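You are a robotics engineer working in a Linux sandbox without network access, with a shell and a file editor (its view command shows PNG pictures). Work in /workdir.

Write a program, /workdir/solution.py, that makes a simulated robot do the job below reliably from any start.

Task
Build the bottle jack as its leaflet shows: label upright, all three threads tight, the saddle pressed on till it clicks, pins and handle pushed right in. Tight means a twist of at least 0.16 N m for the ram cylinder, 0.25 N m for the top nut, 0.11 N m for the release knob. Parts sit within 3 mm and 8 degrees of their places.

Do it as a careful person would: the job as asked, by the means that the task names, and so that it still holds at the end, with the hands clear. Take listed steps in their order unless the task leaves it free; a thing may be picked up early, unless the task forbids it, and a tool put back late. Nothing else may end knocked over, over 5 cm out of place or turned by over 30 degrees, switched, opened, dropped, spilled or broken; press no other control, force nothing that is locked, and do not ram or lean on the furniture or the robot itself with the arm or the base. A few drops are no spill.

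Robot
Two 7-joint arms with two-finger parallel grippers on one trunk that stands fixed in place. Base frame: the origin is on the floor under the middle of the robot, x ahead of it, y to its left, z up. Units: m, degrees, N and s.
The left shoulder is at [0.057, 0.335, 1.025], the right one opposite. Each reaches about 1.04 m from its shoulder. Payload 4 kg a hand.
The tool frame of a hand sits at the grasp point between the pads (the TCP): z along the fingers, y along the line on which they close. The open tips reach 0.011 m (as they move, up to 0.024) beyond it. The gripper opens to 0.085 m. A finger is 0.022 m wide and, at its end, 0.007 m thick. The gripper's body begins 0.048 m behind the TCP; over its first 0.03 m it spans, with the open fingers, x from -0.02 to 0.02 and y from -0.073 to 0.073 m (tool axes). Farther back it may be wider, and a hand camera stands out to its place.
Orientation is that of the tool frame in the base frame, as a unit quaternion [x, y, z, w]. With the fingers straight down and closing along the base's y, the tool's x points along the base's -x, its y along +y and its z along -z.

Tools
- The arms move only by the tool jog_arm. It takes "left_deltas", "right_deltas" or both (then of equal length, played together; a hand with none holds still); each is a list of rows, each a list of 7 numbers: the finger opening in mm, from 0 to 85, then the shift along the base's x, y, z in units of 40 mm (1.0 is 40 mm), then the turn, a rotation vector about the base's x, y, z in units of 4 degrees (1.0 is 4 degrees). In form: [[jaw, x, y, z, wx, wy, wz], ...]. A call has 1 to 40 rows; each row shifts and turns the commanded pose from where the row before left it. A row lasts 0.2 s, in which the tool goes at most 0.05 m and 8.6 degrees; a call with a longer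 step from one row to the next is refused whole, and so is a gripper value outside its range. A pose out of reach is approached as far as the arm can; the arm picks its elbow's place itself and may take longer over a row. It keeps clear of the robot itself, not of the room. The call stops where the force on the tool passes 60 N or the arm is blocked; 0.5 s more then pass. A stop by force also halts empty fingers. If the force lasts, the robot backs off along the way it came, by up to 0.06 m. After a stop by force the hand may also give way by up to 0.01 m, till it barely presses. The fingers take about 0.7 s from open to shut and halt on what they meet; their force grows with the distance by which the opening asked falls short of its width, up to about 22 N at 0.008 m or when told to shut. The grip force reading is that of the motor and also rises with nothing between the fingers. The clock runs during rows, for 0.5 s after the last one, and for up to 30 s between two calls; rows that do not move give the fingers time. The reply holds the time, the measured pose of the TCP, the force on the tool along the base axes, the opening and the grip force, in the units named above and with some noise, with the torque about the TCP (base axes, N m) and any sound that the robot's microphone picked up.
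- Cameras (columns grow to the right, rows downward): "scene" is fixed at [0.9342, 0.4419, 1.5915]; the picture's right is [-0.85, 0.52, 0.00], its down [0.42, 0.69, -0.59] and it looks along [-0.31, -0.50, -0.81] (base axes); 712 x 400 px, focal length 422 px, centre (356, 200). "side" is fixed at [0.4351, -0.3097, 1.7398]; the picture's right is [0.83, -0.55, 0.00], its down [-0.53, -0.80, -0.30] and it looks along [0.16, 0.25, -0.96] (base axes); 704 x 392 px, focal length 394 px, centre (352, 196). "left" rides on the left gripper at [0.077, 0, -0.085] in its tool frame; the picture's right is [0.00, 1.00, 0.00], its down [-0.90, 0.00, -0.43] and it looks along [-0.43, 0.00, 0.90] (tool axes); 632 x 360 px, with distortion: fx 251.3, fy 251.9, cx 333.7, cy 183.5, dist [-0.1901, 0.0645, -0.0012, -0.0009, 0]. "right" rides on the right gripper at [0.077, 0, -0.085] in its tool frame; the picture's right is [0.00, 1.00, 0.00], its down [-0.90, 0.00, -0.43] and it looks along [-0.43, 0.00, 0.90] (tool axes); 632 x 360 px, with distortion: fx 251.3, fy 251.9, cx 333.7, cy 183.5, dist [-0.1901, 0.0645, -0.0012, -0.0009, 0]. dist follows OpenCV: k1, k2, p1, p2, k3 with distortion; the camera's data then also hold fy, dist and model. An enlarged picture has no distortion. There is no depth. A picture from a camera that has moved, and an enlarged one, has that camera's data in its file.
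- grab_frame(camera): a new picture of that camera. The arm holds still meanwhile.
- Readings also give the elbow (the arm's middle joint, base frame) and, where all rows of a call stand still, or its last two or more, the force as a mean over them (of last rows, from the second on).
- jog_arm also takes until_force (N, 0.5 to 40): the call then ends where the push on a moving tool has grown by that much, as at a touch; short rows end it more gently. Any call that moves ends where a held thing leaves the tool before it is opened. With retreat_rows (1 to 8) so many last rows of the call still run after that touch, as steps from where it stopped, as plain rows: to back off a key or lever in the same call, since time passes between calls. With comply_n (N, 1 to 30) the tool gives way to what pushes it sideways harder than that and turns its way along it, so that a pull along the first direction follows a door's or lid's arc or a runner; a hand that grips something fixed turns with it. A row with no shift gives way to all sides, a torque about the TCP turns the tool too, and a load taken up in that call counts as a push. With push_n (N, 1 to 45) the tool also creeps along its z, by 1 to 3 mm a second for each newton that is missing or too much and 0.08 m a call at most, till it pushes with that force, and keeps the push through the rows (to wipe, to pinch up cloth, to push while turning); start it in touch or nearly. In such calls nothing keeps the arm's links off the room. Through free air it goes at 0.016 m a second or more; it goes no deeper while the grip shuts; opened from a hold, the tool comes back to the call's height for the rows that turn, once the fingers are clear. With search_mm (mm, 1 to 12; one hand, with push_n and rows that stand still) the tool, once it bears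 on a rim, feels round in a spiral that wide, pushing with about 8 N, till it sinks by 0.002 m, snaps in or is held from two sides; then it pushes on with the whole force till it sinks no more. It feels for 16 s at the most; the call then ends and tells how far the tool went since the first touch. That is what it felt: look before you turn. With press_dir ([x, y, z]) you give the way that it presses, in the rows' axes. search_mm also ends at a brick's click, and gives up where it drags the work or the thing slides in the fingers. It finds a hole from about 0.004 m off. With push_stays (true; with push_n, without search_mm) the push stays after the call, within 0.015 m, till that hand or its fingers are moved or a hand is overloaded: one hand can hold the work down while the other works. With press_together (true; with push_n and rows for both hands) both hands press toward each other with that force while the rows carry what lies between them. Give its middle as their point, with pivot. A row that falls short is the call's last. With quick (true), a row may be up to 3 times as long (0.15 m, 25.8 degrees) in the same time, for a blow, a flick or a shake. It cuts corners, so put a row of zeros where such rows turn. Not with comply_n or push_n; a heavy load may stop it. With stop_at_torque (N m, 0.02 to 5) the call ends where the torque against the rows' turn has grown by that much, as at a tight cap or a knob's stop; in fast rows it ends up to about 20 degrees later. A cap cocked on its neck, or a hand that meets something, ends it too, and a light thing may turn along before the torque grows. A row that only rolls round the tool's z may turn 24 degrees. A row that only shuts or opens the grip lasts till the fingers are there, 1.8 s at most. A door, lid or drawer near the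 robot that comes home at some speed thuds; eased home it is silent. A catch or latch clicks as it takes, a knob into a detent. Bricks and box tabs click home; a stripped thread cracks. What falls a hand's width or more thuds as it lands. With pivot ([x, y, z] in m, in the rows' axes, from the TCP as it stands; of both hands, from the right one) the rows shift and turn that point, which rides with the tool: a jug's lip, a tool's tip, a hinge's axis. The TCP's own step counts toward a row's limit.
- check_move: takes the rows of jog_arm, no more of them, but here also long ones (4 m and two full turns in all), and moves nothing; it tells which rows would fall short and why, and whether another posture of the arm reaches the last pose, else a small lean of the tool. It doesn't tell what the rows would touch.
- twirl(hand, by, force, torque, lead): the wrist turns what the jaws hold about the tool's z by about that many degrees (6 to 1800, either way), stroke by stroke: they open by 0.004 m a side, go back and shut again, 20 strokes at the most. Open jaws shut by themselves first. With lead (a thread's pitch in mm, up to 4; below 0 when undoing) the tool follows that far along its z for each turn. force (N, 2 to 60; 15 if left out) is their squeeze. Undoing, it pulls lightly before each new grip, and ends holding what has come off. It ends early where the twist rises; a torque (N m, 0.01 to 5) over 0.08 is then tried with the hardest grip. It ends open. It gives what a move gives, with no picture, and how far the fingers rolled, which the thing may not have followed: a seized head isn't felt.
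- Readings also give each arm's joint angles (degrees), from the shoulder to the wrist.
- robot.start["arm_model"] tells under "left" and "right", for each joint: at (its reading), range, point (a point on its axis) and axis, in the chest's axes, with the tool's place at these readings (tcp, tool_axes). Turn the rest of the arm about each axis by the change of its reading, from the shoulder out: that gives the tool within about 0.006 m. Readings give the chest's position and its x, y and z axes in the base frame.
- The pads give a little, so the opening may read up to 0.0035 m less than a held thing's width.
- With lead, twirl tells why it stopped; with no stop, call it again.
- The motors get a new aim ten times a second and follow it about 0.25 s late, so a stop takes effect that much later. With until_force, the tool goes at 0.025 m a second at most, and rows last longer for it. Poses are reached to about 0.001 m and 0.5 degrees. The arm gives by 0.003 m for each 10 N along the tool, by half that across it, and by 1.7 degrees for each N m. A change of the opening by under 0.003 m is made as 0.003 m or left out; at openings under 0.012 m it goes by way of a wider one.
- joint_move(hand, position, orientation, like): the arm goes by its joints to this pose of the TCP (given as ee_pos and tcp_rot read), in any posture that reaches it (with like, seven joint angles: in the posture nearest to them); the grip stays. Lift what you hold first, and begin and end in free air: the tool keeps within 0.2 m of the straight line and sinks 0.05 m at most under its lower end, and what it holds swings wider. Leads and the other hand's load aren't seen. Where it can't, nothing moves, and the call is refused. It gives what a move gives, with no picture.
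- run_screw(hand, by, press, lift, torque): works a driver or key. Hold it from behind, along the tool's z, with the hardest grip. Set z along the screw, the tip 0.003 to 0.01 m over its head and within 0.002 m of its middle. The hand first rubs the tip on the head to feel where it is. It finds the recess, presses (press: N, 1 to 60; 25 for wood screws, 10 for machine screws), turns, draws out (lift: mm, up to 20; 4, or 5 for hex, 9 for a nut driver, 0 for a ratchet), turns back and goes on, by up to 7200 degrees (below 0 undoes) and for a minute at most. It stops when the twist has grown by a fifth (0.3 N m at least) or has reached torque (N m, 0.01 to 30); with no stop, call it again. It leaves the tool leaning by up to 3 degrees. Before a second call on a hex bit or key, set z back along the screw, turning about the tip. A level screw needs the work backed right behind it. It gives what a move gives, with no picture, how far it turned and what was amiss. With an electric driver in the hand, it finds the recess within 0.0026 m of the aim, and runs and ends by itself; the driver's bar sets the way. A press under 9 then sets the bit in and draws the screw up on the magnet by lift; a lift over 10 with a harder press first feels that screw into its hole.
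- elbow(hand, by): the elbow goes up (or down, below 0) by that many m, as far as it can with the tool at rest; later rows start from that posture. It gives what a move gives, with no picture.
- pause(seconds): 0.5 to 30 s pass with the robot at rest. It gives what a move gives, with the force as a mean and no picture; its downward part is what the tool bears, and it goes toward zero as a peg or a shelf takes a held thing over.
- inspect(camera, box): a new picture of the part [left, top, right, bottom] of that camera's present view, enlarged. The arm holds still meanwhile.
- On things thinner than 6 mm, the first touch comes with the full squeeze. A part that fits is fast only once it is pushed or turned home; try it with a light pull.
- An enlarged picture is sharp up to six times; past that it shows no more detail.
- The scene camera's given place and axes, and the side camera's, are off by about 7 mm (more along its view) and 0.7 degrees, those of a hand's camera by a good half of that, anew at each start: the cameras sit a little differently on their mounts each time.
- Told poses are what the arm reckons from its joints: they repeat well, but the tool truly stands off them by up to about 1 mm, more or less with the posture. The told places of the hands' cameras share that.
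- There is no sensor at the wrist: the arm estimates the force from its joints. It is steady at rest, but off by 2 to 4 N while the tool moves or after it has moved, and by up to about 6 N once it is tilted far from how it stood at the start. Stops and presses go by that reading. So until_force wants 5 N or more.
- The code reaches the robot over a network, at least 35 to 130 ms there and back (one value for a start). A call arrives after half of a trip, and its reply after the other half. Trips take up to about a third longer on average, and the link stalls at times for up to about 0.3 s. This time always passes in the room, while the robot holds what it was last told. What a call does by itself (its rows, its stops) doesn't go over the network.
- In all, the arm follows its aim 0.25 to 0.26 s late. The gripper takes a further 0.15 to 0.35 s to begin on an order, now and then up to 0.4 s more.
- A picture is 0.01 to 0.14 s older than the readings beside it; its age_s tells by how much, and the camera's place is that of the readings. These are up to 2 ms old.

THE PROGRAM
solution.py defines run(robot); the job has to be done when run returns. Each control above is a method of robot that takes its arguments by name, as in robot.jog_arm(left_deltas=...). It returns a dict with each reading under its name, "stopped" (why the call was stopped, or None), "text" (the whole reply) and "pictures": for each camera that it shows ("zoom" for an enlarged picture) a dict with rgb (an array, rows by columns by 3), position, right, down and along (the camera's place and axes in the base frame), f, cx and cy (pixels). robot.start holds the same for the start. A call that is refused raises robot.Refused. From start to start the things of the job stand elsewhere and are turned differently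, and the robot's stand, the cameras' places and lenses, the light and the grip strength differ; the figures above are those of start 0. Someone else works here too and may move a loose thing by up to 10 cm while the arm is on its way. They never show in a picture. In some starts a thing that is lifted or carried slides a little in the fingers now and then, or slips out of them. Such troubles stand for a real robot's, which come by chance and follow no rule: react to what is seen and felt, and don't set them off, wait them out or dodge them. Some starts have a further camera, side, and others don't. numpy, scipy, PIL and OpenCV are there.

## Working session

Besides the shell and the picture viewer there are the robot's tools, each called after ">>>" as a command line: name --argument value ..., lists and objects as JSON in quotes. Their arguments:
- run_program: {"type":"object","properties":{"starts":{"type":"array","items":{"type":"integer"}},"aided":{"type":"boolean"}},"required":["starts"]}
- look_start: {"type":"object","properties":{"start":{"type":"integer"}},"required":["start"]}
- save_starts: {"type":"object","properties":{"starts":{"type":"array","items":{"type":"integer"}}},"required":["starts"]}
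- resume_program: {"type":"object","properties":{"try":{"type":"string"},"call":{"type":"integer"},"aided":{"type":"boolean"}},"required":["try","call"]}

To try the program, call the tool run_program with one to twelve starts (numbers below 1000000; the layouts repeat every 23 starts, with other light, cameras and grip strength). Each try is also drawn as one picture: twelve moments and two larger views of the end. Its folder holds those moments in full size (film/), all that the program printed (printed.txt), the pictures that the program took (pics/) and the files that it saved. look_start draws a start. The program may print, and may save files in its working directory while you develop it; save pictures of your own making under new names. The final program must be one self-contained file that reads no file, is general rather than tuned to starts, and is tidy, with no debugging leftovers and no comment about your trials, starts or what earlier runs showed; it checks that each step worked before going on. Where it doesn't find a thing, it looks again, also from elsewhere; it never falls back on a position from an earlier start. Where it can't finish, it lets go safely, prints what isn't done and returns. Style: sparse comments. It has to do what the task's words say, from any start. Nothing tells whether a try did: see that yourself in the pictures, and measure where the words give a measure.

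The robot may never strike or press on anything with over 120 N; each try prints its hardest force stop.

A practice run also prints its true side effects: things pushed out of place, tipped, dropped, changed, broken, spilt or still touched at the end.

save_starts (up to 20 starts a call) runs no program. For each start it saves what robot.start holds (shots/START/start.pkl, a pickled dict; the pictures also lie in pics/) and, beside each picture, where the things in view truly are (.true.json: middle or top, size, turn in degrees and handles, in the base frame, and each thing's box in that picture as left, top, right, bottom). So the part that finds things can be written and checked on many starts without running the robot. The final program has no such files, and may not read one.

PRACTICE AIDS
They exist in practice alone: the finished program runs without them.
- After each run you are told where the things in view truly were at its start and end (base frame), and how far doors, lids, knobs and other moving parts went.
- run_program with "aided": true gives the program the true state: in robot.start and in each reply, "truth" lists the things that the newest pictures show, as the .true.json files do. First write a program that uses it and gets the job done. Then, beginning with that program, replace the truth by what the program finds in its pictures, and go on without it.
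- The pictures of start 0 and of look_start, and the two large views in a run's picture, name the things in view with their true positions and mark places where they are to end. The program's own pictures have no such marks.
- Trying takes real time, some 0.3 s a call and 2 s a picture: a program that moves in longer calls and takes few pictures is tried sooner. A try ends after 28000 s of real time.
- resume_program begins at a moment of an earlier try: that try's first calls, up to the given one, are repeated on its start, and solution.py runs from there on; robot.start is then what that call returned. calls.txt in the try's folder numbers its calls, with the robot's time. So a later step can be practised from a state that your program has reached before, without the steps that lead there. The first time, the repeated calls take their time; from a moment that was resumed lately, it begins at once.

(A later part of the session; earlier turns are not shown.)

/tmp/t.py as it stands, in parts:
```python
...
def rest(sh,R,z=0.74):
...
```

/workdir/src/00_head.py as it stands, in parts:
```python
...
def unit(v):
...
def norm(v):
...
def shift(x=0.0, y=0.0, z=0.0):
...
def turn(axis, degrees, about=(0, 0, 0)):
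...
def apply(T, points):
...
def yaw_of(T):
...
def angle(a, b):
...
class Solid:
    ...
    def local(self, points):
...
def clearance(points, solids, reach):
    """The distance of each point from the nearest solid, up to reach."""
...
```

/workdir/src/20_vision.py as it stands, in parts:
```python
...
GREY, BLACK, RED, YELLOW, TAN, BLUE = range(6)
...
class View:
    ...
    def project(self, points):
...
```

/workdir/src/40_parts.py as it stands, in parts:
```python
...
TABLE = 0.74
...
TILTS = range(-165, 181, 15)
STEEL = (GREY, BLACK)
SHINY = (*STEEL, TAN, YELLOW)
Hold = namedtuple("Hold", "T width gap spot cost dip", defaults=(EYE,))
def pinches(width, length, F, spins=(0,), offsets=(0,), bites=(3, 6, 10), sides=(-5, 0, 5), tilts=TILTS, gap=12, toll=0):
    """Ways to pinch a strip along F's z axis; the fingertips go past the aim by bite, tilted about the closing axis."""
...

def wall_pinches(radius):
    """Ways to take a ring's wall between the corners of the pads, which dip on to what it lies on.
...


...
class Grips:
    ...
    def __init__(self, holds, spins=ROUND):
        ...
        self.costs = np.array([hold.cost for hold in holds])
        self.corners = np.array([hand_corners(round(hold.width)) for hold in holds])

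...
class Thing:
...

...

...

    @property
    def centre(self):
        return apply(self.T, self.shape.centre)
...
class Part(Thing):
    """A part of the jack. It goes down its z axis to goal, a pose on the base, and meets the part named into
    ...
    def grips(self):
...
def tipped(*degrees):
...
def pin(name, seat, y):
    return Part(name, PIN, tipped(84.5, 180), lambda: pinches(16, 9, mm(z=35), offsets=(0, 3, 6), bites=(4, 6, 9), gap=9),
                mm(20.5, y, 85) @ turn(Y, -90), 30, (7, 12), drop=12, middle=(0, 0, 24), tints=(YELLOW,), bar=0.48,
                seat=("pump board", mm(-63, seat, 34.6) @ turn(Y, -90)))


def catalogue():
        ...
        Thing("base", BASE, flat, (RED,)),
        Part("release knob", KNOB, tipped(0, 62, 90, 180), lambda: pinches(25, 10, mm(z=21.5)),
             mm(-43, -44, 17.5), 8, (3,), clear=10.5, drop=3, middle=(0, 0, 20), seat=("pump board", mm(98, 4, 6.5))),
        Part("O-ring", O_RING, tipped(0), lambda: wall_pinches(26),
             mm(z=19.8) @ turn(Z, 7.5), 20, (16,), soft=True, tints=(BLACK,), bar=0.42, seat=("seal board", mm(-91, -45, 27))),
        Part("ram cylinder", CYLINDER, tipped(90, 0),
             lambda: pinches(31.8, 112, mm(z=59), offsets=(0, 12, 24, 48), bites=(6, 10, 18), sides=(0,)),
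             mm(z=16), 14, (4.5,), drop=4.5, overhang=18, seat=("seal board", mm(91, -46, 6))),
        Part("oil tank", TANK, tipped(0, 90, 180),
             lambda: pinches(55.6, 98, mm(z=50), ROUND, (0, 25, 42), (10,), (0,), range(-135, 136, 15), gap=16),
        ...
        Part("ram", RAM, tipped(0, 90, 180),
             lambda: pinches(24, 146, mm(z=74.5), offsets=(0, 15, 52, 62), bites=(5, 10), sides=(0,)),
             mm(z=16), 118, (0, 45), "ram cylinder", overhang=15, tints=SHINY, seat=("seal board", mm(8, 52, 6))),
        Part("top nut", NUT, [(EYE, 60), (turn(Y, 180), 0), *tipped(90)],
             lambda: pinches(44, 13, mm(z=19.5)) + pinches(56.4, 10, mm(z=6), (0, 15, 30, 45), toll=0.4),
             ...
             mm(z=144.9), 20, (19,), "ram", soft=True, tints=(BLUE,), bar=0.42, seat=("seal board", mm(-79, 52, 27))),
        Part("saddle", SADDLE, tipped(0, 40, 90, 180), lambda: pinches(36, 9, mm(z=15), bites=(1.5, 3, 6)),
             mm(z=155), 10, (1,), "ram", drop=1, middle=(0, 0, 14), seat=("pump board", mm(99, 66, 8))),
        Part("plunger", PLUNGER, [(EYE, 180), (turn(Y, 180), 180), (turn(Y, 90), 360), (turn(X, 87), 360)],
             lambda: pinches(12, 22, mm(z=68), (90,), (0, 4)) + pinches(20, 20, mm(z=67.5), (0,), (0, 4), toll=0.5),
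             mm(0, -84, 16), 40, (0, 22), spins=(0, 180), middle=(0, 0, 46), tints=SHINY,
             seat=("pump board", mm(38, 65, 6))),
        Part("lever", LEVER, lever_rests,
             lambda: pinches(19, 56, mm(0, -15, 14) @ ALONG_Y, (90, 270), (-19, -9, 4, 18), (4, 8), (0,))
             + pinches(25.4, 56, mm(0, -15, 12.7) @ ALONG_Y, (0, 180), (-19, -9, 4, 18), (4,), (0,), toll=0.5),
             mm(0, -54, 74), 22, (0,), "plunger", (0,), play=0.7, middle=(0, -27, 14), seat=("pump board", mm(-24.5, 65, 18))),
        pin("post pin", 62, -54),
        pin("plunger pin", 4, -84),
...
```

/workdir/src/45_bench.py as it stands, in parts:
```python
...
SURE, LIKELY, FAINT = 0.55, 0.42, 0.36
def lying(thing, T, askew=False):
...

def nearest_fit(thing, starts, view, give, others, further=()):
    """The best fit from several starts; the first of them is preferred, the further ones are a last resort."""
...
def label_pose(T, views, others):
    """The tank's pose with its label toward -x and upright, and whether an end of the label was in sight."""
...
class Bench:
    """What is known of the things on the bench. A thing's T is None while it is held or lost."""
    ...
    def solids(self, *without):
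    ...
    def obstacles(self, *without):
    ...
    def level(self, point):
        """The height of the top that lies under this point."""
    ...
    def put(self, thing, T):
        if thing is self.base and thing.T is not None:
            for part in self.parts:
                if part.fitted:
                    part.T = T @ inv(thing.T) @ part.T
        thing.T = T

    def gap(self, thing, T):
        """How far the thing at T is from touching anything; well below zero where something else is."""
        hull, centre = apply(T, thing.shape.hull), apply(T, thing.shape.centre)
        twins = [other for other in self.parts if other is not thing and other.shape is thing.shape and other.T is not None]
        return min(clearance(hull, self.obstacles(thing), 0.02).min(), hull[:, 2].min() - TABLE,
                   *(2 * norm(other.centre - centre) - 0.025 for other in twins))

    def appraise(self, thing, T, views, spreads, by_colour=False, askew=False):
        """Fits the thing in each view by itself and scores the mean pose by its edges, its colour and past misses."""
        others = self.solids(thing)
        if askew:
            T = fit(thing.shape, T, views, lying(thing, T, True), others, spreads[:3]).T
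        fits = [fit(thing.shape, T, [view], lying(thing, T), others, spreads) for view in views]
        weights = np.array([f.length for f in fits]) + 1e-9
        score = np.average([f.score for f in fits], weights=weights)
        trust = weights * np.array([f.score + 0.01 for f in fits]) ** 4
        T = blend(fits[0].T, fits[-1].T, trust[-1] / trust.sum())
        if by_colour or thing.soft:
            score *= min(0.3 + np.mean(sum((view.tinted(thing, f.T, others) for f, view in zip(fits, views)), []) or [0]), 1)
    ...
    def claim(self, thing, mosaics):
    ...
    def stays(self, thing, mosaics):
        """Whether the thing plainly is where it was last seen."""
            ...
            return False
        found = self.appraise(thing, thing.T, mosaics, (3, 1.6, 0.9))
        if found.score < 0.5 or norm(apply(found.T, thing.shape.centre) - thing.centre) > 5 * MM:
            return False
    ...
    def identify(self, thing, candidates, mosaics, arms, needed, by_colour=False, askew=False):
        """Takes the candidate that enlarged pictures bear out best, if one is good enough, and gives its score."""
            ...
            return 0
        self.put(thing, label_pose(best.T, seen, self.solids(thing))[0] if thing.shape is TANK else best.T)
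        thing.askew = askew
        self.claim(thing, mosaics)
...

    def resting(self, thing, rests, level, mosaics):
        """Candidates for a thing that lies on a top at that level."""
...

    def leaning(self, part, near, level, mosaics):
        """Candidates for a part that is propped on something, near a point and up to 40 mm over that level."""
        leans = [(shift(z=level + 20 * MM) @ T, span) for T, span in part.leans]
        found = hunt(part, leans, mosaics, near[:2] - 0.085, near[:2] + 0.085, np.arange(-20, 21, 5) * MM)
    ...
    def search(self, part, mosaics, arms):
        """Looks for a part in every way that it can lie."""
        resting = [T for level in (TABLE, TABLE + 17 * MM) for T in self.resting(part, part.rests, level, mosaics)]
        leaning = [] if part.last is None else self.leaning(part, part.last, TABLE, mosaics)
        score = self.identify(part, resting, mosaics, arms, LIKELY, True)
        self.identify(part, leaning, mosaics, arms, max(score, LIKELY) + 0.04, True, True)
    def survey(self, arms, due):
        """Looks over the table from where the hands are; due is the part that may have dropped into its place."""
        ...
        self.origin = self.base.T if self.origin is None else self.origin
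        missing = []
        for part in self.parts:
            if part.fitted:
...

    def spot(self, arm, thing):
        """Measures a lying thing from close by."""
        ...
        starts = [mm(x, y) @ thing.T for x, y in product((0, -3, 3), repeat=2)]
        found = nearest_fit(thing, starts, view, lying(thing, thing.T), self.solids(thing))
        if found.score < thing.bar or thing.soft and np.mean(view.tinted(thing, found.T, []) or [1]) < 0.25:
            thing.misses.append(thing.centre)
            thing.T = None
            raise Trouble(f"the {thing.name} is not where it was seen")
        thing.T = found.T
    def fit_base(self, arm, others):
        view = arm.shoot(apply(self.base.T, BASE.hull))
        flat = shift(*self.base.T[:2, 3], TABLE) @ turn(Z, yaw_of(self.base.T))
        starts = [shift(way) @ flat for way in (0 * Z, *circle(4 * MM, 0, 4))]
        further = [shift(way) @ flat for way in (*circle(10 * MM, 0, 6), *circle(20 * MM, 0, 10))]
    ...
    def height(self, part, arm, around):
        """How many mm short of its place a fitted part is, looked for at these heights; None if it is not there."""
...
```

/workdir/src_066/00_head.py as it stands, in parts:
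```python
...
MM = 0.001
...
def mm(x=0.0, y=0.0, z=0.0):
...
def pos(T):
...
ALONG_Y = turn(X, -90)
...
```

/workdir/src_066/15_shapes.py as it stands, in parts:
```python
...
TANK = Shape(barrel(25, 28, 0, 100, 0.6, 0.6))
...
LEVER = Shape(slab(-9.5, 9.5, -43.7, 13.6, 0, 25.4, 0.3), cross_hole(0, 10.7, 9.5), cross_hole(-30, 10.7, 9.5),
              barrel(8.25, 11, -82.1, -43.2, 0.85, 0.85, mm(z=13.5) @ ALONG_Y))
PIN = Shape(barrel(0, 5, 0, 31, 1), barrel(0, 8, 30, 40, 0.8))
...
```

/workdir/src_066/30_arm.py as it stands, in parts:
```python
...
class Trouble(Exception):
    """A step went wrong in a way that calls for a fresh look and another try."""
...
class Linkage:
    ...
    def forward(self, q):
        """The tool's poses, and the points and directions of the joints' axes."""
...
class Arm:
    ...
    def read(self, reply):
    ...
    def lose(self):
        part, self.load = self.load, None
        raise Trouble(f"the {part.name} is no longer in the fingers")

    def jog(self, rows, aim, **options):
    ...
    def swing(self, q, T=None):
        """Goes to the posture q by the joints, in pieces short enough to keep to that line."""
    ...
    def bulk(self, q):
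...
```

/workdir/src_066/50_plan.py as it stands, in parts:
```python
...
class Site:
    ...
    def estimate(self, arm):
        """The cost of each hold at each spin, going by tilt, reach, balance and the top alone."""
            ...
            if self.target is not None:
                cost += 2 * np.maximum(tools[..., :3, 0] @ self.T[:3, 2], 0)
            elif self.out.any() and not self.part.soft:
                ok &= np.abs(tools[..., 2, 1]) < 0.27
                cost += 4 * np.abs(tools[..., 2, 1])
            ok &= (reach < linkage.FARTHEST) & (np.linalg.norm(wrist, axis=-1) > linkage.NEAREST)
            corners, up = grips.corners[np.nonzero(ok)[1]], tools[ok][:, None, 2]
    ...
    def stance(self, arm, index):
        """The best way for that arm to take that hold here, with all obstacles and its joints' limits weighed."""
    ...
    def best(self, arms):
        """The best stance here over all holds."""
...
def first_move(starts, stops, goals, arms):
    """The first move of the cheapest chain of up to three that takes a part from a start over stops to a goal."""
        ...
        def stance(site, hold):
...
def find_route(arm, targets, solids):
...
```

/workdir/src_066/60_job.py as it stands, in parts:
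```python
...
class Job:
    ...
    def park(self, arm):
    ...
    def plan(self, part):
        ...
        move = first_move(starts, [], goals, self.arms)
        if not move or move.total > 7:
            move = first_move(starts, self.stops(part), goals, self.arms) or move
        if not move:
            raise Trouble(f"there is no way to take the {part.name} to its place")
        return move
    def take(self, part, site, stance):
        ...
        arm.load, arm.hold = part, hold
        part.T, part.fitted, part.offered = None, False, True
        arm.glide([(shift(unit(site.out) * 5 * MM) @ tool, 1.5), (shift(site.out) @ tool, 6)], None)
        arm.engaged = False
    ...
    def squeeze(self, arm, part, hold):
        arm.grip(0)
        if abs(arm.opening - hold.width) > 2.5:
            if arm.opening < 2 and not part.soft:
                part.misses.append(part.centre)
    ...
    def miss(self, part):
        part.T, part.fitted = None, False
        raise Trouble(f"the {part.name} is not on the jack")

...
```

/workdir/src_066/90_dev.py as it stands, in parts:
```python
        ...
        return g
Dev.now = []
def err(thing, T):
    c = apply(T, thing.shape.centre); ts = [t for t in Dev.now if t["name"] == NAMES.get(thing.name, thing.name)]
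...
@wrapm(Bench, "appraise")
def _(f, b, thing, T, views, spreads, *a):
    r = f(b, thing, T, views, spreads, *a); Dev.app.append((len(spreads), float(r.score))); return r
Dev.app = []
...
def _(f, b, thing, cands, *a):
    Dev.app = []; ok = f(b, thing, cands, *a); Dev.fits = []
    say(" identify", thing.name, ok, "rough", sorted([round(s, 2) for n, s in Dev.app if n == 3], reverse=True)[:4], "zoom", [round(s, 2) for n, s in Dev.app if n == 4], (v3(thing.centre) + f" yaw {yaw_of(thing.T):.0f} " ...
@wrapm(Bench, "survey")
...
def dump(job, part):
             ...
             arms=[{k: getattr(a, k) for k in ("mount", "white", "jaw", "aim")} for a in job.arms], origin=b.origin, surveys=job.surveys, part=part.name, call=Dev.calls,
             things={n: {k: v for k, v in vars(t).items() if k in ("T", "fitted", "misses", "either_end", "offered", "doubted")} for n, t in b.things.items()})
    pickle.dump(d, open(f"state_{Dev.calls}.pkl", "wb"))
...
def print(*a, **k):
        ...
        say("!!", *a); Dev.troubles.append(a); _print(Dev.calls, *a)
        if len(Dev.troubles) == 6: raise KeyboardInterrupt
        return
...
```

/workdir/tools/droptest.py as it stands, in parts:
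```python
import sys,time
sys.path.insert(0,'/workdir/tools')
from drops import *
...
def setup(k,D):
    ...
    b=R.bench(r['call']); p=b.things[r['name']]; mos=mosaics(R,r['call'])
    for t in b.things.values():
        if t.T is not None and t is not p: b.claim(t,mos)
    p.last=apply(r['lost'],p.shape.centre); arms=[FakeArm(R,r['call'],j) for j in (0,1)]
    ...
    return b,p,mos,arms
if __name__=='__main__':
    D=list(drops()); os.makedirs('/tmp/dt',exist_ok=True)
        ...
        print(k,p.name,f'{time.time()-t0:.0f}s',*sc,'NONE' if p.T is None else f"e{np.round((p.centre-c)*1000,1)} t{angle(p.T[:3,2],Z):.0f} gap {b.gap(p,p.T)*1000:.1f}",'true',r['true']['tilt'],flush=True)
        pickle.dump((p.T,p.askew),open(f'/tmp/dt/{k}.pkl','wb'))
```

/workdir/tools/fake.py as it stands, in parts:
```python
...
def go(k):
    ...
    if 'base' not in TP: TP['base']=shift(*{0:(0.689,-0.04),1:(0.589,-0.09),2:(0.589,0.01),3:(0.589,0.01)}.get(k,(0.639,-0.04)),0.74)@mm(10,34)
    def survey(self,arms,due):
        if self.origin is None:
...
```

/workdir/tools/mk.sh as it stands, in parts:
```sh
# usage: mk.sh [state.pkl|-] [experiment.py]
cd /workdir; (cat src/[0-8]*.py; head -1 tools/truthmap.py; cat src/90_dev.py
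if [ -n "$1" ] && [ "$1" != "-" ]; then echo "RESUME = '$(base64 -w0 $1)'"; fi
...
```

```bash
cd /workdir && export OMP_NUM_THREADS=1 OPENBLAS_NUM_THREADS=1 && python3 - <<'E'
s=open('tools/droptest.py').read()
s=s.replace('''    for t in b.things.values():
        if t.T is not None and t is not p''','''    for j in range(k):
        if D[j][0]==run and 'pin' in D[j][2]['name'] and os.path.exists(f'/tmp/dt/{j}.pkl'): b.things[D[j][2]['name']].T=pickle.load(open(f'/tmp/dt/{j}.pkl','rb'))[0]
    for t in b.things.values():
        if t.T is not None and t is not p''')
open('tools/droptest.py','w').write(s)
E
python3 tools/droptest.py 2 38 70 16 28 55
cat > tools/dropplan.py <<'E'
import sys,time
sys.path.insert(0,'/workdir/tools')
from drops import *
from replan import load
def mk(k,D):
    run,R,r=D[k]; T,askew=pickle.load(open(f'/tmp/dt/{k}.pkl','rb'))
    if T is None: return None
    calls=sorted(int(f.split('_')[-1][:-4]) for f in glob.glob(f'runs/{run}/state_*.pkl'))
    F,job,_=load(run,calls[1]); b=job.bench; p=b.things[r['name']]
    if norm(apply(T,p.shape.centre)-r['true']['centre'])>0.01: return None
    if job.beyond_reach(b.base.T)>0: b.base.T=shift(-job.beyond_reach(b.base.T)-0.003)@b.base.T
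    for q in b.parts[:b.parts.index(p)]: q.T=b.base.T@q.goal; q.fitted=True
    p.T,p.askew=T,askew
    return F,job,p
if __name__=='__main__':
    D=list(drops())
    for k in map(int,sys.argv[1:]):
        if not D[k][2]['true']: continue
        m=mk(k,D)
        if not m: continue
        F,job,p=m; t0=time.time(); tl=lambda T: round(angle(T[:3,2],-Z))
        try:
            m=job.plan(p); out=f"{'goal' if m.end.target is not None else 'stop'} {m.total:.1f}"
        except Trouble as t: out='NO PLAN'
        print(f"{k} {p.name}{'*'*p.askew} {out} {time.time()-t0:.0f}s",flush=True)
E
python3 tools/dropplan.py $(seq 0 2 73) > /tmp/o1 2>&1 & python3 tools/dropplan.py $(seq 1 2 73) > /tmp/o2 2>&1; wait; cat /tmp/o1 /tmp/o2 | sort -n | paste -sd'|' | fold -w 220
```

```text
2 post pin 6s 0.00 0.53@0 0.63@1 e[ 0.4 -0.3 -0.8] t179 gap -0.9 true 90
38 plunger pin 6s 0.00 0.00 0.58@2 e[ 0.3 -0.8 -1.4] t106 gap -1.5 true 16
70 post pin 6s 0.00 0.00 0.00 NONE true 119
16 plunger pin 6s 0.00 0.00 0.62@2 e[-1.7 -0.1 -0.2] t117 gap -0.3 true 37
28 post pin 6s 0.00 0.62@2 0.00 e[-1.7  0.5 -0.2] t84 gap -0.0 true 30
55 plunger pin 6s 0.00 0.55@2 0.00 e[ 1.3 -1.4 -1.2] t85 gap -0.7 true 16
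0 wiper ring* goal 2.5 0s|1 plunger pin goal 3.2 0s|2 post pin* NO PLAN 2s|3 top nut goal 1.2 0s|4 saddle goal 2.2 0s|5 handle* goal 1.5 0s|6 plunger goal 0.5 0s|8 O-ring* goal 1.2 0s|9 lever goal 0.6 0s|10 ram goal 0.8 
0s|11 oil tank stop 20.1 1s|12 release knob stop 10.6 2s|13 plunger goal 0.5 0s|14 top nut goal 0.9 0s|15 post pin goal 2.3 0s|16 plunger pin* goal 4.6 0s|17 saddle goal 1.1 0s|18 wiper ring goal 2.2 0s|19 lever goal 0.6
 0s|20 O-ring* goal 1.1 0s|21 handle* goal 0.9 0s|22 ram goal 0.9 0s|23 oil tank stop 7.0 1s|25 release knob NO PLAN 2s|26 plunger goal 0.5 0s|27 wiper ring goal 2.3 0s|28 post pin NO PLAN 6s|29 saddle NO PLAN 4s|30 top 
nut* goal 2.0 0s|31 lever goal 0.6 0s|32 handle* goal 1.1 0s|33 O-ring goal 2.9 1s|34 oil tank* goal 2.1 0s|35 ram cylinder goal 2.2 0s|37 post pin NO PLAN 2s|38 plunger pin* goal 3.1 0s|39 saddle goal 1.4 0s|40 handle* 
goal 0.9 0s|41 O-ring* goal 1.2 0s|42 release knob goal 3.7 0s|43 plunger goal 0.5 0s|44 wiper ring* goal 2.0 0s|45 top nut goal 2.8 0s|46 lever goal 0.6 0s|47 oil tank goal 0.5 0s|48 ram cylinder goal 3.7 0s|49 ram goal
 0.6 0s|50 post pin goal 2.4 0s|51 O-ring goal 3.1 1s|52 lever goal 0.6 0s|53 wiper ring* goal 1.9 0s|54 release knob NO PLAN 1s|55 plunger pin NO PLAN 2s|56 saddle NO PLAN 1s|57 top nut goal 1.1 0s|63 wiper ring goal 2.
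1 0s|65 release knob NO PLAN 1s|66 top nut goal 1.5 0s|67 handle goal 0.9 0s|68 plunger pin NO PLAN 2s|69 O-ring goal 3.1 1s|71 plunger goal 0.5 0s|73 ram NO PLAN 1s
```

```bash
cd /workdir && export OMP_NUM_THREADS=1 OPENBLAS_NUM_THREADS=1 && cat > /tmp/f.py <<'E'
import sys,time
sys.path.insert(0,'/workdir/tools')
from dropplan import *
D=list(drops()); ims=[]
for k in map(int,sys.argv[1:]):
    F,job,p=mk(k,D); s=job.starts(p)[0]; b=job.bench
    n=sum(np.isfinite(s.estimate(a).min(0)).sum() for a in job.arms)
    ok=[(a.name[0],round(angle(h.T[:3,2],-Z))) for a in job.arms for i,h in enumerate(p.grips.holds) if np.isfinite(s.estimate(a)[:,i].min()) and s.stance(a,i).cost<np.inf]
    print(k,p.name,np.round(p.centre*1000),'t',round(angle(p.T[:3,2],Z)),'est',n,'ok',len(ok),sorted(set(ok)),'gap',round(clearance(apply(p.T,p.shape.hull),[x for x in b.obstacles(p) if x.high[2]>p.centre[2]],.05).min()*1000,1),'stops',len(job.stops(p)))
    run,R,r=D[k]; vs=[R.view(r['call']+j) for j in (1,2)]; c=np.array(r['true']['centre']); v=min(vs,key=lambda v:norm(v.eye-c))
    uv,d=v.project(c); h=max(p.shape.radius*1.5,0.055)*v.f/d
    im=Image.fromarray(v.rgb).crop([int(x) for x in (uv[0]-h,uv[1]-h,uv[0]+h,uv[1]+h)]).resize((240,240),Image.BICUBIC).rotate(180)
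    ImageDraw.Draw(im).text((3,3),f"{k} {p.name}",fill=(255,255,0)); ims.append(im)
sheet(ims,6)
E
python3 /tmp/f.py 2 25 28 29 37 54 55 56 65 68 73 12
```

```text
2 post pin [ 508. -233.  759.] t 179 est 0 ok 0 [] gap 46.0 stops 130
25 release knob [561. -71. 753.] t 90 est 120 ok 0 [] gap 0.9 stops 260
28 post pin [ 475. -139.  747.] t 84 est 111 ok 0 [] gap 6.1 stops 126
29 saddle [618. -84. 751.] t 40 est 160 ok 0 [] gap 6.6 stops 259
37 post pin [ 514. -285.  764.] t 85 est 22 ok 0 [] gap 6.6 stops 130
54 release knob [ 536. -258.  754.] t 180 est 3 ok 2 [('r', 180)] gap 0.3 stops 260
55 plunger pin [ 474. -337.  764.] t 85 est 16 ok 0 [] gap 10.0 stops 130
56 saddle [ 779. -255.  750.] t 180 est 8 ok 5 [('r', 165), ('r', 180)] gap 7.4 stops 260
65 release knob [ 761. -315.  753.] t 180 est 3 ok 3 [('r', 180)] gap 9.4 stops 260
68 plunger pin [ 544. -244.  764.] t 85 est 0 ok 0 [] gap 1.4 stops 130
73 ram [605. 143. 769.] t 90 est 18 ok 0 [] gap 6.3 stops 82
12 release knob [663. -73. 753.] t 90 est 90 ok 8 [('l', 75), ('r', 105), ('r', 120)] gap 15.5 stops 260
```

View /tmp/m.png

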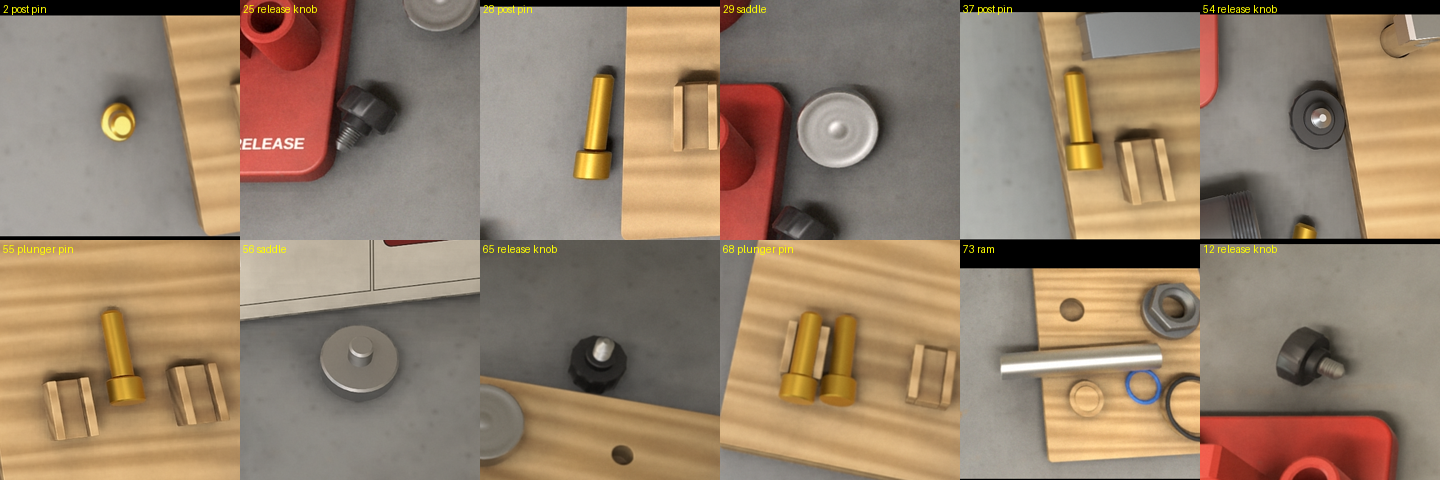

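```bash
cd /workdir && export OMP_NUM_THREADS=1 OPENBLAS_NUM_THREADS=1 && python3 - <<'E'
import sys
sys.path.insert(0,'tools')
from ed import *
sub('40_parts.py','''def wall_pinches(radius):''','''def makeshifts(width, z0, z1, offsets=(0,), bites=(0, 2), **more):
    """Narrow pinches across a stretch of a part, good enough to get it out of a bad spot but not into the jack."""
    return pinches(width, z1 - z0, mm(z=(z0 + z1) / 2), offsets=offsets, bites=bites, gap=7, toll=MAKESHIFT, **more)


def endways(z0, z1, radius=0):
    """Such pinches between two faces of a round part, that far off its axis."""
    return pinches(z1 - z0, 8, mm(z=(z0 + z1) / 2) @ turn(X, 90), (0,), (radius,), (1.5, 3), tilts=(0,), gap=7, toll=MAKESHIFT)


def wall_pinches(radius):''','STEEL = (GREY, BLACK)\n','MAKESHIFT = 3\nSTEEL = (GREY, BLACK)\n',
'''    return Part(name, PIN, tipped(84.5, 180), lambda: pinches(16, 9, mm(z=35), offsets=(0, 3, 6), bites=(4, 6, 9), gap=9),
''','''    return Part(name, PIN, tipped(84.5, 180),
                lambda: pinches(16, 9, mm(z=35), offsets=(0, 3, 6), bites=(4, 6, 9), gap=9)
                + makeshifts(10, 1, 29, (-9, -3, 3), (2.5,), sides=(0,)) + endways(0, 40),
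''','''tipped(0, 62, 90, 180), lambda: pinches(25, 10, mm(z=21.5)),
''','''tipped(0, 62, 90, 180),
             lambda: pinches(25, 10, mm(z=21.5)) + makeshifts(8, 2, 12) + endways(0, 27) + endways(16, 27, 9.5),
''','''bites=(6, 10, 18), sides=(0,)),
''','''bites=(6, 10, 18), sides=(0,))
             + makeshifts(31.8, 3, 115, (-24, 0, 24), (2.5,), sides=(0,)),
''','''offsets=(0, 15, 52, 62), bites=(5, 10), sides=(0,)),
''','''offsets=(0, 15, 52, 62), bites=(5, 10), sides=(0,))
             + makeshifts(24, 2, 147, (-20, 0, 20), (2.5,), sides=(0,)),
''','''tipped(0, 40, 90, 180), lambda: pinches(36, 9, mm(z=15), bites=(1.5, 3, 6)),
''','''tipped(0, 40, 90, 180),
             lambda: pinches(36, 9, mm(z=15), bites=(1.5, 3, 6)) + makeshifts(11.6, 0, 10) + endways(0, 20) + endways(10, 20, 11),
''','''(0,), (0, 4), toll=0.5),
''','''(0,), (0, 4), toll=0.5)
             + makeshifts(14, 1, 57, (0, 14), (2.5,), sides=(0,), spins=(0, 90)),
''','''(4,), (0,), toll=0.5),
''','''(4,), (0,), toll=0.5)
             + pinches(22, 36, mm(0, -62, 13.5) @ ALONG_Y, range(0, 360, 30), (6,), (2.5,), (0,), gap=7, toll=MAKESHIFT),
''')
sub('50_plan.py','''                cost += 2 * np.maximum(tools[..., :3, 0] @ self.T[:3, 2], 0)
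''','''                ok &= grips.fit_for_jack
                cost += 2 * np.maximum(tools[..., :3, 0] @ self.T[:3, 2], 0)
''','''                ok &= np.abs(tools[..., 2, 1]) < 0.27
                cost += 4 * np.abs(tools[..., 2, 1])
''','''                slant = np.abs(tools[..., 2, 1])
                ok &= slant < 0.6
                cost += 4 * slant + MAKESHIFT * (slant > 0.27)
''')
sub('40_parts.py','''        self.corners = ''','''        self.fit_for_jack = self.costs < MAKESHIFT
        self.corners = ''')
sub('45_bench.py','TABLE + 17 * MM','TABLE + 18 * MM')
E
python3 tools/droptest.py 2 37 55 68 73 1 16 38 >/dev/null; python3 tools/dropplan.py 2 25 28 29 37 54 > /tmp/o1 2>&1 & python3 tools/dropplan.py 55 56 65 68 73 12 11 > /tmp/o2 2>&1; wait; cat /tmp/o1 /tmp/o2 | sort -n | paste -sd'|' | fold -w 220
```

```text
2 post pin* NO PLAN 2s|11 oil tank stop 20.1 1s|12 release knob stop 10.6 2s|25 release knob NO PLAN 3s|28 post pin stop 15.0 7s|29 saddle goal 7.2 4s|37 post pin stop 12.7 4s|54 release knob stop 19.2 1s|55 plunger pin 
stop 12.4 4s|56 saddle stop 17.3 2s|65 release knob stop 18.4 2s|68 plunger pin NO PLAN 4s|73 ram stop 17.2 1s
```

```bash
cd /workdir && export OMP_NUM_THREADS=1 OPENBLAS_NUM_THREADS=1 && python3 /tmp/f.py 2 25 68; cat > /tmp/g.py <<'E'
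import sys,time
sys.path.insert(0,'/workdir/tools')
from dropplan import *
from collections import Counter
b=Bench()
for p in b.parts: print(p.name,len(p.grips.holds),sorted(Counter((h.width,h.gap) for h in p.grips.holds).items()))
D=list(drops()); F,job,p=mk(2,D); print(p.T, job.bench.level(p.centre))
F,job,p=mk(68,D); print(p.T, job.bench.level(p.centre))
E
python3 /tmp/g.py
```

```text
2 post pin [ 508. -233.  759.] t 179 est 54 ok 47 [('l', 105), ('l', 120), ('l', 135), ('l', 150), ('l', 165), ('l', 180), ('r', 120), ('r', 135), ('r', 150), ('r', 165), ('r', 180)] gap 46.0 stops 130
25 release knob [561. -71. 753.] t 90 est 140 ok 0 [] gap 0.9 stops 260
68 plunger pin [ 544. -244.  765.] t 84 est 30 ok 0 [] gap 1.1 stops 130
release knob 251 [((8, 7), 29), ((25, 12), 216), ((27, 7), 6)]
O-ring 18 [((4, 9), 18)]
ram cylinder 247 [((31.8, 7), 56), ((31.8, 12), 191)]
oil tank 1080 [((55.6, 16), 1080)]
ram 178 [((24, 7), 46), ((24, 12), 132)]
top nut 894 [((44, 12), 30), ((56.4, 12), 864)]
wiper ring 18 [((4, 9), 18)]
saddle 244 [((11.6, 7), 22), ((20, 7), 6), ((36, 12), 216)]
plunger 667 [((12, 12), 223), ((14, 7), 80), ((20, 12), 364)]
lever 580 [((19, 12), 254), ((22, 7), 170), ((25.4, 12), 156)]
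post pin 651 [((10, 7), 48), ((16, 9), 597), ((40, 7), 6)]
plunger pin 651 [((10, 7), 48), ((16, 9), 597), ((40, 7), 6)]
handle 98 [((15.6, 12), 98)]
[[ 0.838  0.546  0.005  0.508]
 [ 0.546 -0.837 -0.014 -0.233]
 [-0.003  0.015 -1.     0.779]
 [ 0.     0.     0.     1.   ]] 0.74
[[-0.095 -0.141 -0.985  0.564]
 [ 0.014 -0.99   0.14  -0.246]
 [-0.995 -0.     0.096  0.763]
 [ 0.     0.     0.     1.   ]] 0.7595417446071484
```

```bash
cd /workdir && export OMP_NUM_THREADS=1 OPENBLAS_NUM_THREADS=1 && python3 - <<'E'
import sys
sys.path.insert(0,'tools')
from ed import *
sub('40_parts.py','''    return pinches(z1 - z0, 8, mm(z=(z0 + z1) / 2) @ turn(X, 90), (0,), (radius,), (1.5, 3), tilts=(0,), gap=7, toll=MAKESHIFT)
''','''    across = mm(0, -radius, (z0 + z1) / 2) @ turn(X, 90)
    return pinches(z1 - z0, 8, across, bites=(1, 3), tilts=(0,), gap=7, toll=MAKESHIFT)
''','endways(16, 27, 9.5)','endways(16, 27, 8.6)')
sub('45_bench.py','''        self.put(thing, label_pose(best.T, seen, self.solids(thing))[0] if thing.shape is TANK else best.T)
''','''        T = label_pose(best.T, seen, self.solids(thing))[0] if thing.shape is TANK else best.T
        self.put(thing, levelled(T) if thing in self.fixtures else T)
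''','''def nearest_fit(''','''def levelled(T):
    return shift(*T[:2, 3], TABLE) @ turn(Z, yaw_of(T))


def nearest_fit(''','''        flat = shift(*self.base.T[:2, 3], TABLE) @ turn(Z, yaw_of(self.base.T))
''','''        flat = levelled(self.base.T)
''')
sub('60_job.py','''        if not move or move.total > 7:
            move = first_move(starts, self.stops(part), goals, self.arms) or move
''','''        if not move or move.total > 7:
            move = first_move(starts, self.stops(part), goals, self.arms) or move
        move = move or first_move(starts, self.stops(part, drop=7), goals, self.arms)
''')
s=open('tools/dropplan.py').read()
s=s.replace("    if job.beyond","    for f in b.fixtures: f.T=levelled(f.T)\n    if job.beyond")
open('tools/dropplan.py','w').write(s)
E
python3 tools/dropplan.py 2 25 68
cat > tools/rndplan.py <<'E'
import sys,time
sys.path.insert(0,'/workdir/tools')
from dropplan import *
def case(seed):
    rng=np.random.default_rng(seed); run=RUNS[rng.integers(6)]
    calls=sorted(int(f.split('_')[-1][:-4]) for f in glob.glob(f'runs/{run}/state_*.pkl'))
    F,job,_=load(run,calls[1]); b=job.bench; p=b.parts[seed%13]
    if any(t.T is None for t in b.things.values()): return None
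    for f in b.fixtures: f.T=levelled(f.T)
    if job.beyond_reach(b.base.T)>0: b.base.T=shift(-job.beyond_reach(b.base.T)-0.003)@b.base.T
    for q in b.parts[:b.parts.index(p)]: q.T=b.base.T@q.goal; q.fitted=True
    a,g=p.centre,pos(b.base.T@p.goal)
    for _ in range(500):
        c=a+(g-a)*rng.uniform()**1.5+rng.normal(0,0.04,3); rest=p.rests[rng.integers(len(p.rests))][0]
        if p.shape is LEVER and abs(rest[2,1])>.5: continue
        T=shift(c[0],c[1],b.level(c))@turn(Z,rng.uniform(0,360))@rest
        if b.gap(p,mm(z=.6)@T)>0.3*MM and c[0]>0.36 and (b.level(c)<0.75 or not (abs(b.base.solids[0].local(c))<b.base.solids[0].size)[:2].all()): p.T=T; return F,job,p
if __name__=='__main__':
    for seed in range(*map(int,sys.argv[1:])):
        m=case(seed)
        if not m: continue
        F,job,p=m; t0=time.time(); b=job.bench
        try: m=job.plan(p); out=f"{'goal' if m.end.target is not None else 'stop'} {m.total:.1f}"
        except Trouble as t:
            s=job.starts(p)[0].best(job.arms); out='NO PLAN '+('(pick ok)' if s.cost<np.inf else '')
        print(f"{seed} {p.name} {out} {np.round(p.centre*1000).astype(int)} t{angle(p.T[:3,2],Z):.0f} gap {clearance(apply(p.T,p.shape.hull),[x for x in b.obstacles(p) if x.high[2]>b.level(p.centre)+.004],.05).min()*1000:.0f} {time.time()-t0:.0f}s",flush=True)
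E
timeout 500 python3 tools/rndplan.py 0 260 2 > /tmp/o1 2>&1 & timeout 500 python3 tools/rndplan.py 1 260 2 > /tmp/o2 2>&1; wait; cat /tmp/o1 /tmp/o2 | wc -l; cat /tmp/o1 /tmp/o2 | grep -v "goal\|stop" | sort -k2
```

```text
2 post pin* stop 13.8 5s
25 release knob stop 16.4 2s
68 plunger pin stop 14.6 5s
260
35 lever NO PLAN  [519 -97 751] t90 gap 7 7s
211 oil tank NO PLAN  [ 663 -209  790] t180 gap 6 4s
8 plunger NO PLAN  [ 614 -228  749] t87 gap 8 3s
216 plunger NO PLAN  [ 703 -140  749] t87 gap 5 3s
167 plunger pin NO PLAN  [ 571 -240  747] t84 gap 8 8s
245 plunger pin NO PLAN  [ 642 -178  747] t84 gap 8 8s
179 post pin NO PLAN  [ 608 -186  747] t84 gap 2 7s
251 ram NO PLAN  [663 -91 752] t90 gap 11 3s
```

```bash
cd /workdir && export OMP_NUM_THREADS=1 OPENBLAS_NUM_THREADS=1 && python3 - <<'E'
import sys
sys.path.insert(0,'tools')
from ed import *
sub('40_parts.py','''    @property
    def centre(self):''','''    def vanish(self, T=None):
        """Notes that the thing was last known to be at T, or at its own pose."""
        self.last = apply(self.T if T is None else T, self.shape.centre)
        self.T, self.fitted, self.askew = None, False, False

    @property
    def centre(self):''')
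sub('30_arm.py','''        part, self.load = self.load, None
        raise''','''        part, self.load = self.load, None
        part.vanish(self.T @ self.held)
        raise''')
sub('45_bench.py','''        found = self.appraise(thing, thing.T, mosaics, (3, 1.6, 0.9))
''','''        found = self.appraise(thing, thing.T, mosaics, (3, 1.6, 0.9), askew=thing.askew)
''')
between('45_bench.py','''        missing = []
''','    def spot(self','''        for part in self.parts:
            if part.fitted:
                self.claim(part, mosaics)
            elif part is due or not self.stays(part, mosaics):
                self.revisit(part, mosaics, arms)
        place = self.base.T @ due.goal @ due.sag
        if due.T is None and due.offered and not due.soft:
            due.fitted = self.identify(due, [place @ mm(z=due.drop)], mosaics, arms, SURE) > 0
        missing = sorted((part for part in self.parts if part.T is None), key=lambda part: -part.shape.radius)
        for part in missing:
            if part.last is None:
                self.identify(part, self.resting(part, part.rests[:1], TABLE, mosaics), mosaics, arms, SURE, True)
        for part in missing:
            if part.T is None:
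                self.search(part, mosaics, arms)
        if due.offered and due.soft and due.T is not None:
            due.fitted = norm((due.centre - pos(place))[:2]) < 4 * MM and abs(due.T[2, 2]) > 0.93
        elif due.offered and due.soft:
            due.T, due.doubted = place, True
            due.fitted = any(self.height(due, arm, range(0, 17, 4)) is not None for arm in arms)
            due.T = due.T if due.fitted else None

''')
sub('45_bench.py','''    def resting(self''','''    def revisit(self, part, mosaics, arms):
        """Looks for a part where it lay last and in its seat."""
        board, seat = self.things[part.seat[0]].T, part.seat[1]
        places = ([] if part.T is None or part.askew else [part.T]) + ([] if board is None else [board @ seat])
        if not self.identify(part, places, mosaics, arms, LIKELY) and part.T is not None:
            part.vanish()

    def resting(self''','''        leaning = [] if part.last is None else self.leaning(part, part.last, TABLE, mosaics)
''','''        leaning = [] if part.last is None else self.leaning(part, np.r_[part.last[:2], TABLE], mosaics)
        if part.soft and part.offered:
            leaning += self.leaning(part, pos(self.base.T @ part.goal), mosaics)
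''','''    def leaning(self, part, near, level, mosaics):
        """Candidates for a part that is propped on something, near a point and up to 40 mm over that level."""
        leans = [(shift(z=level + 20 * MM) @ T''','''    def leaning(self, part, near, mosaics):
        """Candidates for a part that is propped on something, near a point and up to 40 mm over it."""
        leans = [(shift(z=near[2] + 20 * MM) @ T''','''lying(thing, thing.T), self.solids(thing))
        if found.score < thing.bar''','''lying(thing, thing.T, thing.askew), self.solids(thing))
        if found.score < thing.bar''','''            thing.misses.append(thing.centre)
            thing.T = None
''','''            thing.misses.append(thing.centre)
            thing.vanish()
''')
sub('60_job.py','''        part.T, part.fitted, part.offered = None, False, True
''','''        part.vanish()
        part.offered = True
''','''        part.T, part.fitted = None, False
        raise''','''        part.vanish()
        raise''','''        if abs(arm.opening - hold.width) > 2.5:
''','''        if not max(hold.width - 3.5, 1.5) < arm.opening < hold.width + 2.5:
''')
sub('90_dev.py','"offered", "doubted")','"offered", "doubted", "askew", "last")','if len(Dev.troubles) == 6','if len(Dev.troubles) == Dev.limit','Dev.now = []\n','Dev.now = []; Dev.limit = 6\n',
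'def _(f, b, thing, T, views, spreads, *a):\n    r = f(b, thing, T, views, spreads, *a)','def _(f, b, thing, T, views, spreads, *a, **k):\n    r = f(b, thing, T, views, spreads, *a, **k)',
'say(" identify", thing.name, ok, "rough"','say(" identify", thing.name, round(ok, 2), "askew" * (len(a) > 4), "rough"','''f" yaw {yaw_of(thing.T):.0f} "''','''f" yaw {yaw_of(thing.T):.0f} t{angle(thing.T[:3, 2], Z):.0f} "''')
E
cat > exp/chaos.py <<'E'
Dev.limit = 22; Dev.chaos = None
@wrapm(Job, "travel")
def _(f, job, arm, postures, T):
    if Dev.chaos is None:
        Dev.rng = np.random.default_rng(int(abs(job.arms[0].mount[0, 3]) * 1e8) % 100000)
        Dev.chaos = set(Dev.rng.choice([p.name for p in job.bench.parts], 5, replace=False))
    if not arm.load or arm.load.name not in Dev.chaos: return f(job, arm, postures, T)
    Dev.chaos.remove(arm.load.name); job.park(arm.partner); rng = Dev.rng
    path = [arm.q, *find_route(arm, postures, job.bench.obstacles() + arm.partner.bulk(arm.partner.q))]
    qs = np.concatenate([np.linspace(p, q, int(np.abs(p - q).max() / 3) + 2) for p, q in zip(path, path[1:])])
    k = int(rng.uniform(0, 1) ** 1.5 * (len(qs) - 3))
    for q in path[1:]:
        if np.abs(qs - q).max(1).argmin() < k: arm.swing(q)
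    if k: arm.swing(qs[k])
    way = unit(pos(arm.linkage.forward(qs[min(k + 2, len(qs) - 1)])[0][0]) - pos(arm.T)) * rng.uniform(0.1, 0.4); way[2] = max(way[2], 0)
    part, lost = arm.load, arm.T @ arm.held; arm.load = None; arm.jaw = min(arm.opening + 14, 85)
    arm.jog([np.r_[way, 0, 0, 0]] * 3, None); part.vanish(lost); say("CHAOS", part.name, v3(part.last))
    raise Trouble("chaos")
E
sed -i 's/    def survey(self,arms,due):/    def survey(self,arms,due):/' tools/fake.py; sh tools/fk.sh "0 1 4" "2 3 8"
```

```text
 1 0 cpu 12s robot 907s calls 416 drag [-24. -28.] knob r30/30 2.5|O-ri l42/42 3.1|cyli l45/45 2.1|tank l15/15 1.0|ram l30/30 1.2|nut l15/15 1.5|ring l42/42 2.7|sadd r15/15 2.7|plun r0/0 0.5|leve r15/15 1.3|pin r15/33 4.0|pin r15/33 4.0[2s]|hand r0/0 2.2
 1 1 cpu 14s robot 941s calls 425 drag [0. 0.] knob r0/0 1.2|O-ri l42/42 3.1|cyli> r0/0 6.3|cyli l45/45 1.9|tank r0/0 0.7|ram l15/15 0.6|nut l0/0 1.4|ring l42/42 2.7|sadd r0/0 1.7|plun r0/0 0.5|leve r0/0 0.6|pin r0/30 4.0[3s]|pin r0/30 3.9[3s]|hand r0/0 2.2
 1 4 cpu 11s robot 796s calls 371 drag [0. 0.] knob r0/0 1.0|O-ri l42/42 3.1|cyli r45/45 2.4|tank l15/15 0.6|ram l15/15 0.6|nut l0/0 1.1|ring l42/42 2.7|sadd r0/0 1.5|plun r0/0 0.5|leve r0/0 0.6|pin r15/33 3.9[2s]|pin r0/30 3.9[2s]|hand r0/0 2.5
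 1 2 cpu 10s robot 805s calls 370 drag [0. 0.] knob r0/0 1.2|O-ri l42/42 3.1|cyli l45/45 2.5|tank l0/0 0.4|ram l0/0 0.7|nut l0/0 1.1|ring l42/42 2.7|sadd r15/15 1.3|plun r0/0 0.5|leve r0/0 0.6|pin r0/30 4.1|pin r0/30 4.0|hand r0/0 2.3
 1 3 cpu 13s robot 823s calls 381 drag [0. 0.] knob r0/0 1.2|O-ri l42/42 3.1|cyli l45/45 1.9|tank l0/0 0.8|ram l0/0 0.7|nut l0/0 1.2|ring l42/42 2.7|sadd l15/15 1.4|plun r0/0 0.5|leve l0/0 1.0|pin r15/33 3.6[4s]|pin r0/30 3.9[3s]|hand r0/0 2.3
 1 8 cpu 11s robot 900s calls 403 drag [0. 0.] knob r0/0 1.2|O-ri l42/42 3.1|cyli l30/60 2.9|tank l15/15 0.6|ram l0/0 0.7|nut l0/0 1.0|ring l42/42 2.7|sadd r15/15 1.3|plun r0/0 0.5|leve r0/0 0.6|pin r15/33 4.1[3s]|pin r0/30 3.9|hand r0/0 2.5
```

```bash
cd /workdir && export OMP_NUM_THREADS=1 OPENBLAS_NUM_THREADS=1 && cat > tools/surveytest.py <<'E'
import sys,time
sys.path.insert(0,'/workdir/tools')
from droptest import *
exec(open('/workdir/tools/truthmap.py').readline())
for run in sys.argv[1:]:
    R=Rx(run); c=[r['call'] for r in R.rec if r['kind']=='mosaic'][1]; end=[r['call'] for r in R.rec if r['kind']=='spot'or r['kind']=='base'][0]
    mos=mosaics(R,c); b=Bench(); arms=[FakeArm(R,c,j) for j in (0,1)]
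    for a,m,n in zip(arms,mos,('left','right')):
        a.calls=[k for k in R.by if c-18<=k<min(end,c+60) and R.by[k]['arm']==n]; a.overlook=lambda *_,m=m:m
    t0=time.time(); b.survey(arms,b.parts[0]); tr=[t for k in R.by if c-18<=k<=c for t in R.by[k]['truth']]; out=[]
    for p in b.things.values():
        ts=[t for t in tr if t['name']==NAMES.get(p.name,p.name)]
        if p.T is None: out.append(p.name+' NONE'); continue
        e=min([norm((p.centre-t['centre'])[:2]) for t in ts] or [0])*1000
        if e>3.5: out.append(f'{p.name} {e:.0f}')
    print(run,f'{time.time()-t0:.0f}s',out,flush=True)
E
python3 tools/surveytest.py 064_start1 064_start10 064_start11 064_start12 064_start14 064_start3 064_start8 064_start9 057_start0 > /tmp/o1 2>&1 & python3 tools/surveytest.py 065_start13 065_start2 065_start21 065_start22 065_start5 065_start6 065_start7 057_start20 > /tmp/o2 2>&1; wait; cat /tmp/o1 /tmp/o2
```

```text
064_start1 36s ['pump board 489']
064_start10 43s ['ram cylinder NONE']
Traceback (most recent call last):
  File "/workdir/tools/surveytest.py", line 10, in <module>
    t0=time.time(); b.survey(arms,b.parts[0]); tr=[t for k in R.by if c-18<=k<=c for t in R.by[k]['truth']]; out=[]
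                    ~~~~~~~~^^^^^^^^^^^^^^^^^
  File "/workdir/src/45_bench.py", line 180, in survey
    self.identify(part, self.resting(part, part.rests[:1], TABLE, mosaics), mosaics, arms, SURE, True)
    ~~~~~~~~~~~~~^^^^^^^^^^^^^^^^^^^^^^^^^^^^^^^^^^^^^^^^^^^^^^^^^^^^^^^^^^^^^^^^^^^^^^^^^^^^^^^^^^^^^
  File "/workdir/src/45_bench.py", line 120, in identify
    found = rough if thing in self.fixtures else self.appraise(thing, rough.T, views, (2, 1, 0.6, 0.4), by_colour, askew)
                                                 ~~~~~~~~~~~~~^^^^^^^^^^^^^^^^^^^^^^^^^^^^^^^^^^^^^^^^^^^^^^^^^^^^^^^^^^^
  File "/workdir/src/45_bench.py", line 92, in appraise
    score *= min(0.3 + np.mean(sum((view.tinted(thing, f.T, others) for f, view in zip(fits, views)), []) or [0]), 1)
                               ~~~^^^^^^^^^^^^^^^^^^^^^^^^^^^^^^^^^^^^^^^^^^^^^^^^^^^^^^^^^^^^^^^^^^^^^^^
  File "/workdir/src/45_bench.py", line 92, in <genexpr>
    score *= min(0.3 + np.mean(sum((view.tinted(thing, f.T, others) for f, view in zip(fits, views)), []) or [0]), 1)
                                    ~~~~~~~~~~~^^^^^^^^^^^^^^^^^^^^
  File "/workdir/src/20_vision.py", line 52, in tinted
    return list(np.isin(self.tints(self.colours(skin[shows]), black), thing.tints)) if shows.any() else []
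                        ~~~~~~~~~~^^^^^^^^^^^^^^^^^^^^^^^^^^^^^^^^^^
  File "/workdir/src/20_vision.py", line 45, in tints
    r, g, b = np.moveaxis((colours + 10.0) / self.white, -1, 0)
                          ~~~~~~~~~~~~~~~~~^~~~~~~~~~~~
TypeError: unsupported operand type(s) for /: 'float' and 'NoneType'
065_start13 35s []
065_start2 27s []
065_start21 24s []
065_start22 19s ['release knob 4']
065_start5 29s []
065_start6 22s ['pump board 412']
065_start7 23s []
Traceback (most recent call last):
  File "/workdir/tools/surveytest.py", line 10, in <module>
    t0=time.time(); b.survey(arms,b.parts[0]); tr=[t for k in R.by if c-18<=k<=c for t in R.by[k]['truth']]; out=[]
                    ~~~~~~~~^^^^^^^^^^^^^^^^^
  File "/workdir/src/45_bench.py", line 180, in survey
    self.identify(part, self.resting(part, part.rests[:1], TABLE, mosaics), mosaics, arms, SURE, True)
    ~~~~~~~~~~~~~^^^^^^^^^^^^^^^^^^^^^^^^^^^^^^^^^^^^^^^^^^^^^^^^^^^^^^^^^^^^^^^^^^^^^^^^^^^^^^^^^^^^^
  File "/workdir/src/45_bench.py", line 120, in identify
    found = rough if thing in self.fixtures else self.appraise(thing, rough.T, views, (2, 1, 0.6, 0.4), by_colour, askew)
                                                 ~~~~~~~~~~~~~^^^^^^^^^^^^^^^^^^^^^^^^^^^^^^^^^^^^^^^^^^^^^^^^^^^^^^^^^^^
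  File "/workdir/src/45_bench.py", line 92, in appraise
    score *= min(0.3 + np.mean(sum((view.tinted(thing, f.T, others) for f, view in zip(fits, views)), []) or [0]), 1)
                               ~~~^^^^^^^^^^^^^^^^^^^^^^^^^^^^^^^^^^^^^^^^^^^^^^^^^^^^^^^^^^^^^^^^^^^^^^^
  File "/workdir/src/45_bench.py", line 92, in <genexpr>
    score *= min(0.3 + np.mean(sum((view.tinted(thing, f.T, others) for f, view in zip(fits, views)), []) or [0]), 1)
                                    ~~~~~~~~~~~^^^^^^^^^^^^^^^^^^^^
  File "/workdir/src/20_vision.py", line 52, in tinted
    return list(np.isin(self.tints(self.colours(skin[shows]), black), thing.tints)) if shows.any() else []
                        ~~~~~~~~~~^^^^^^^^^^^^^^^^^^^^^^^^^^^^^^^^^^
  File "/workdir/src/20_vision.py", line 45, in tints
    r, g, b = np.moveaxis((colours + 10.0) / self.white, -1, 0)
                          ~~~~~~~~~~~~~~~~~^~~~~~~~~~~~
TypeError: unsupported operand type(s) for /: 'float' and 'NoneType'
```

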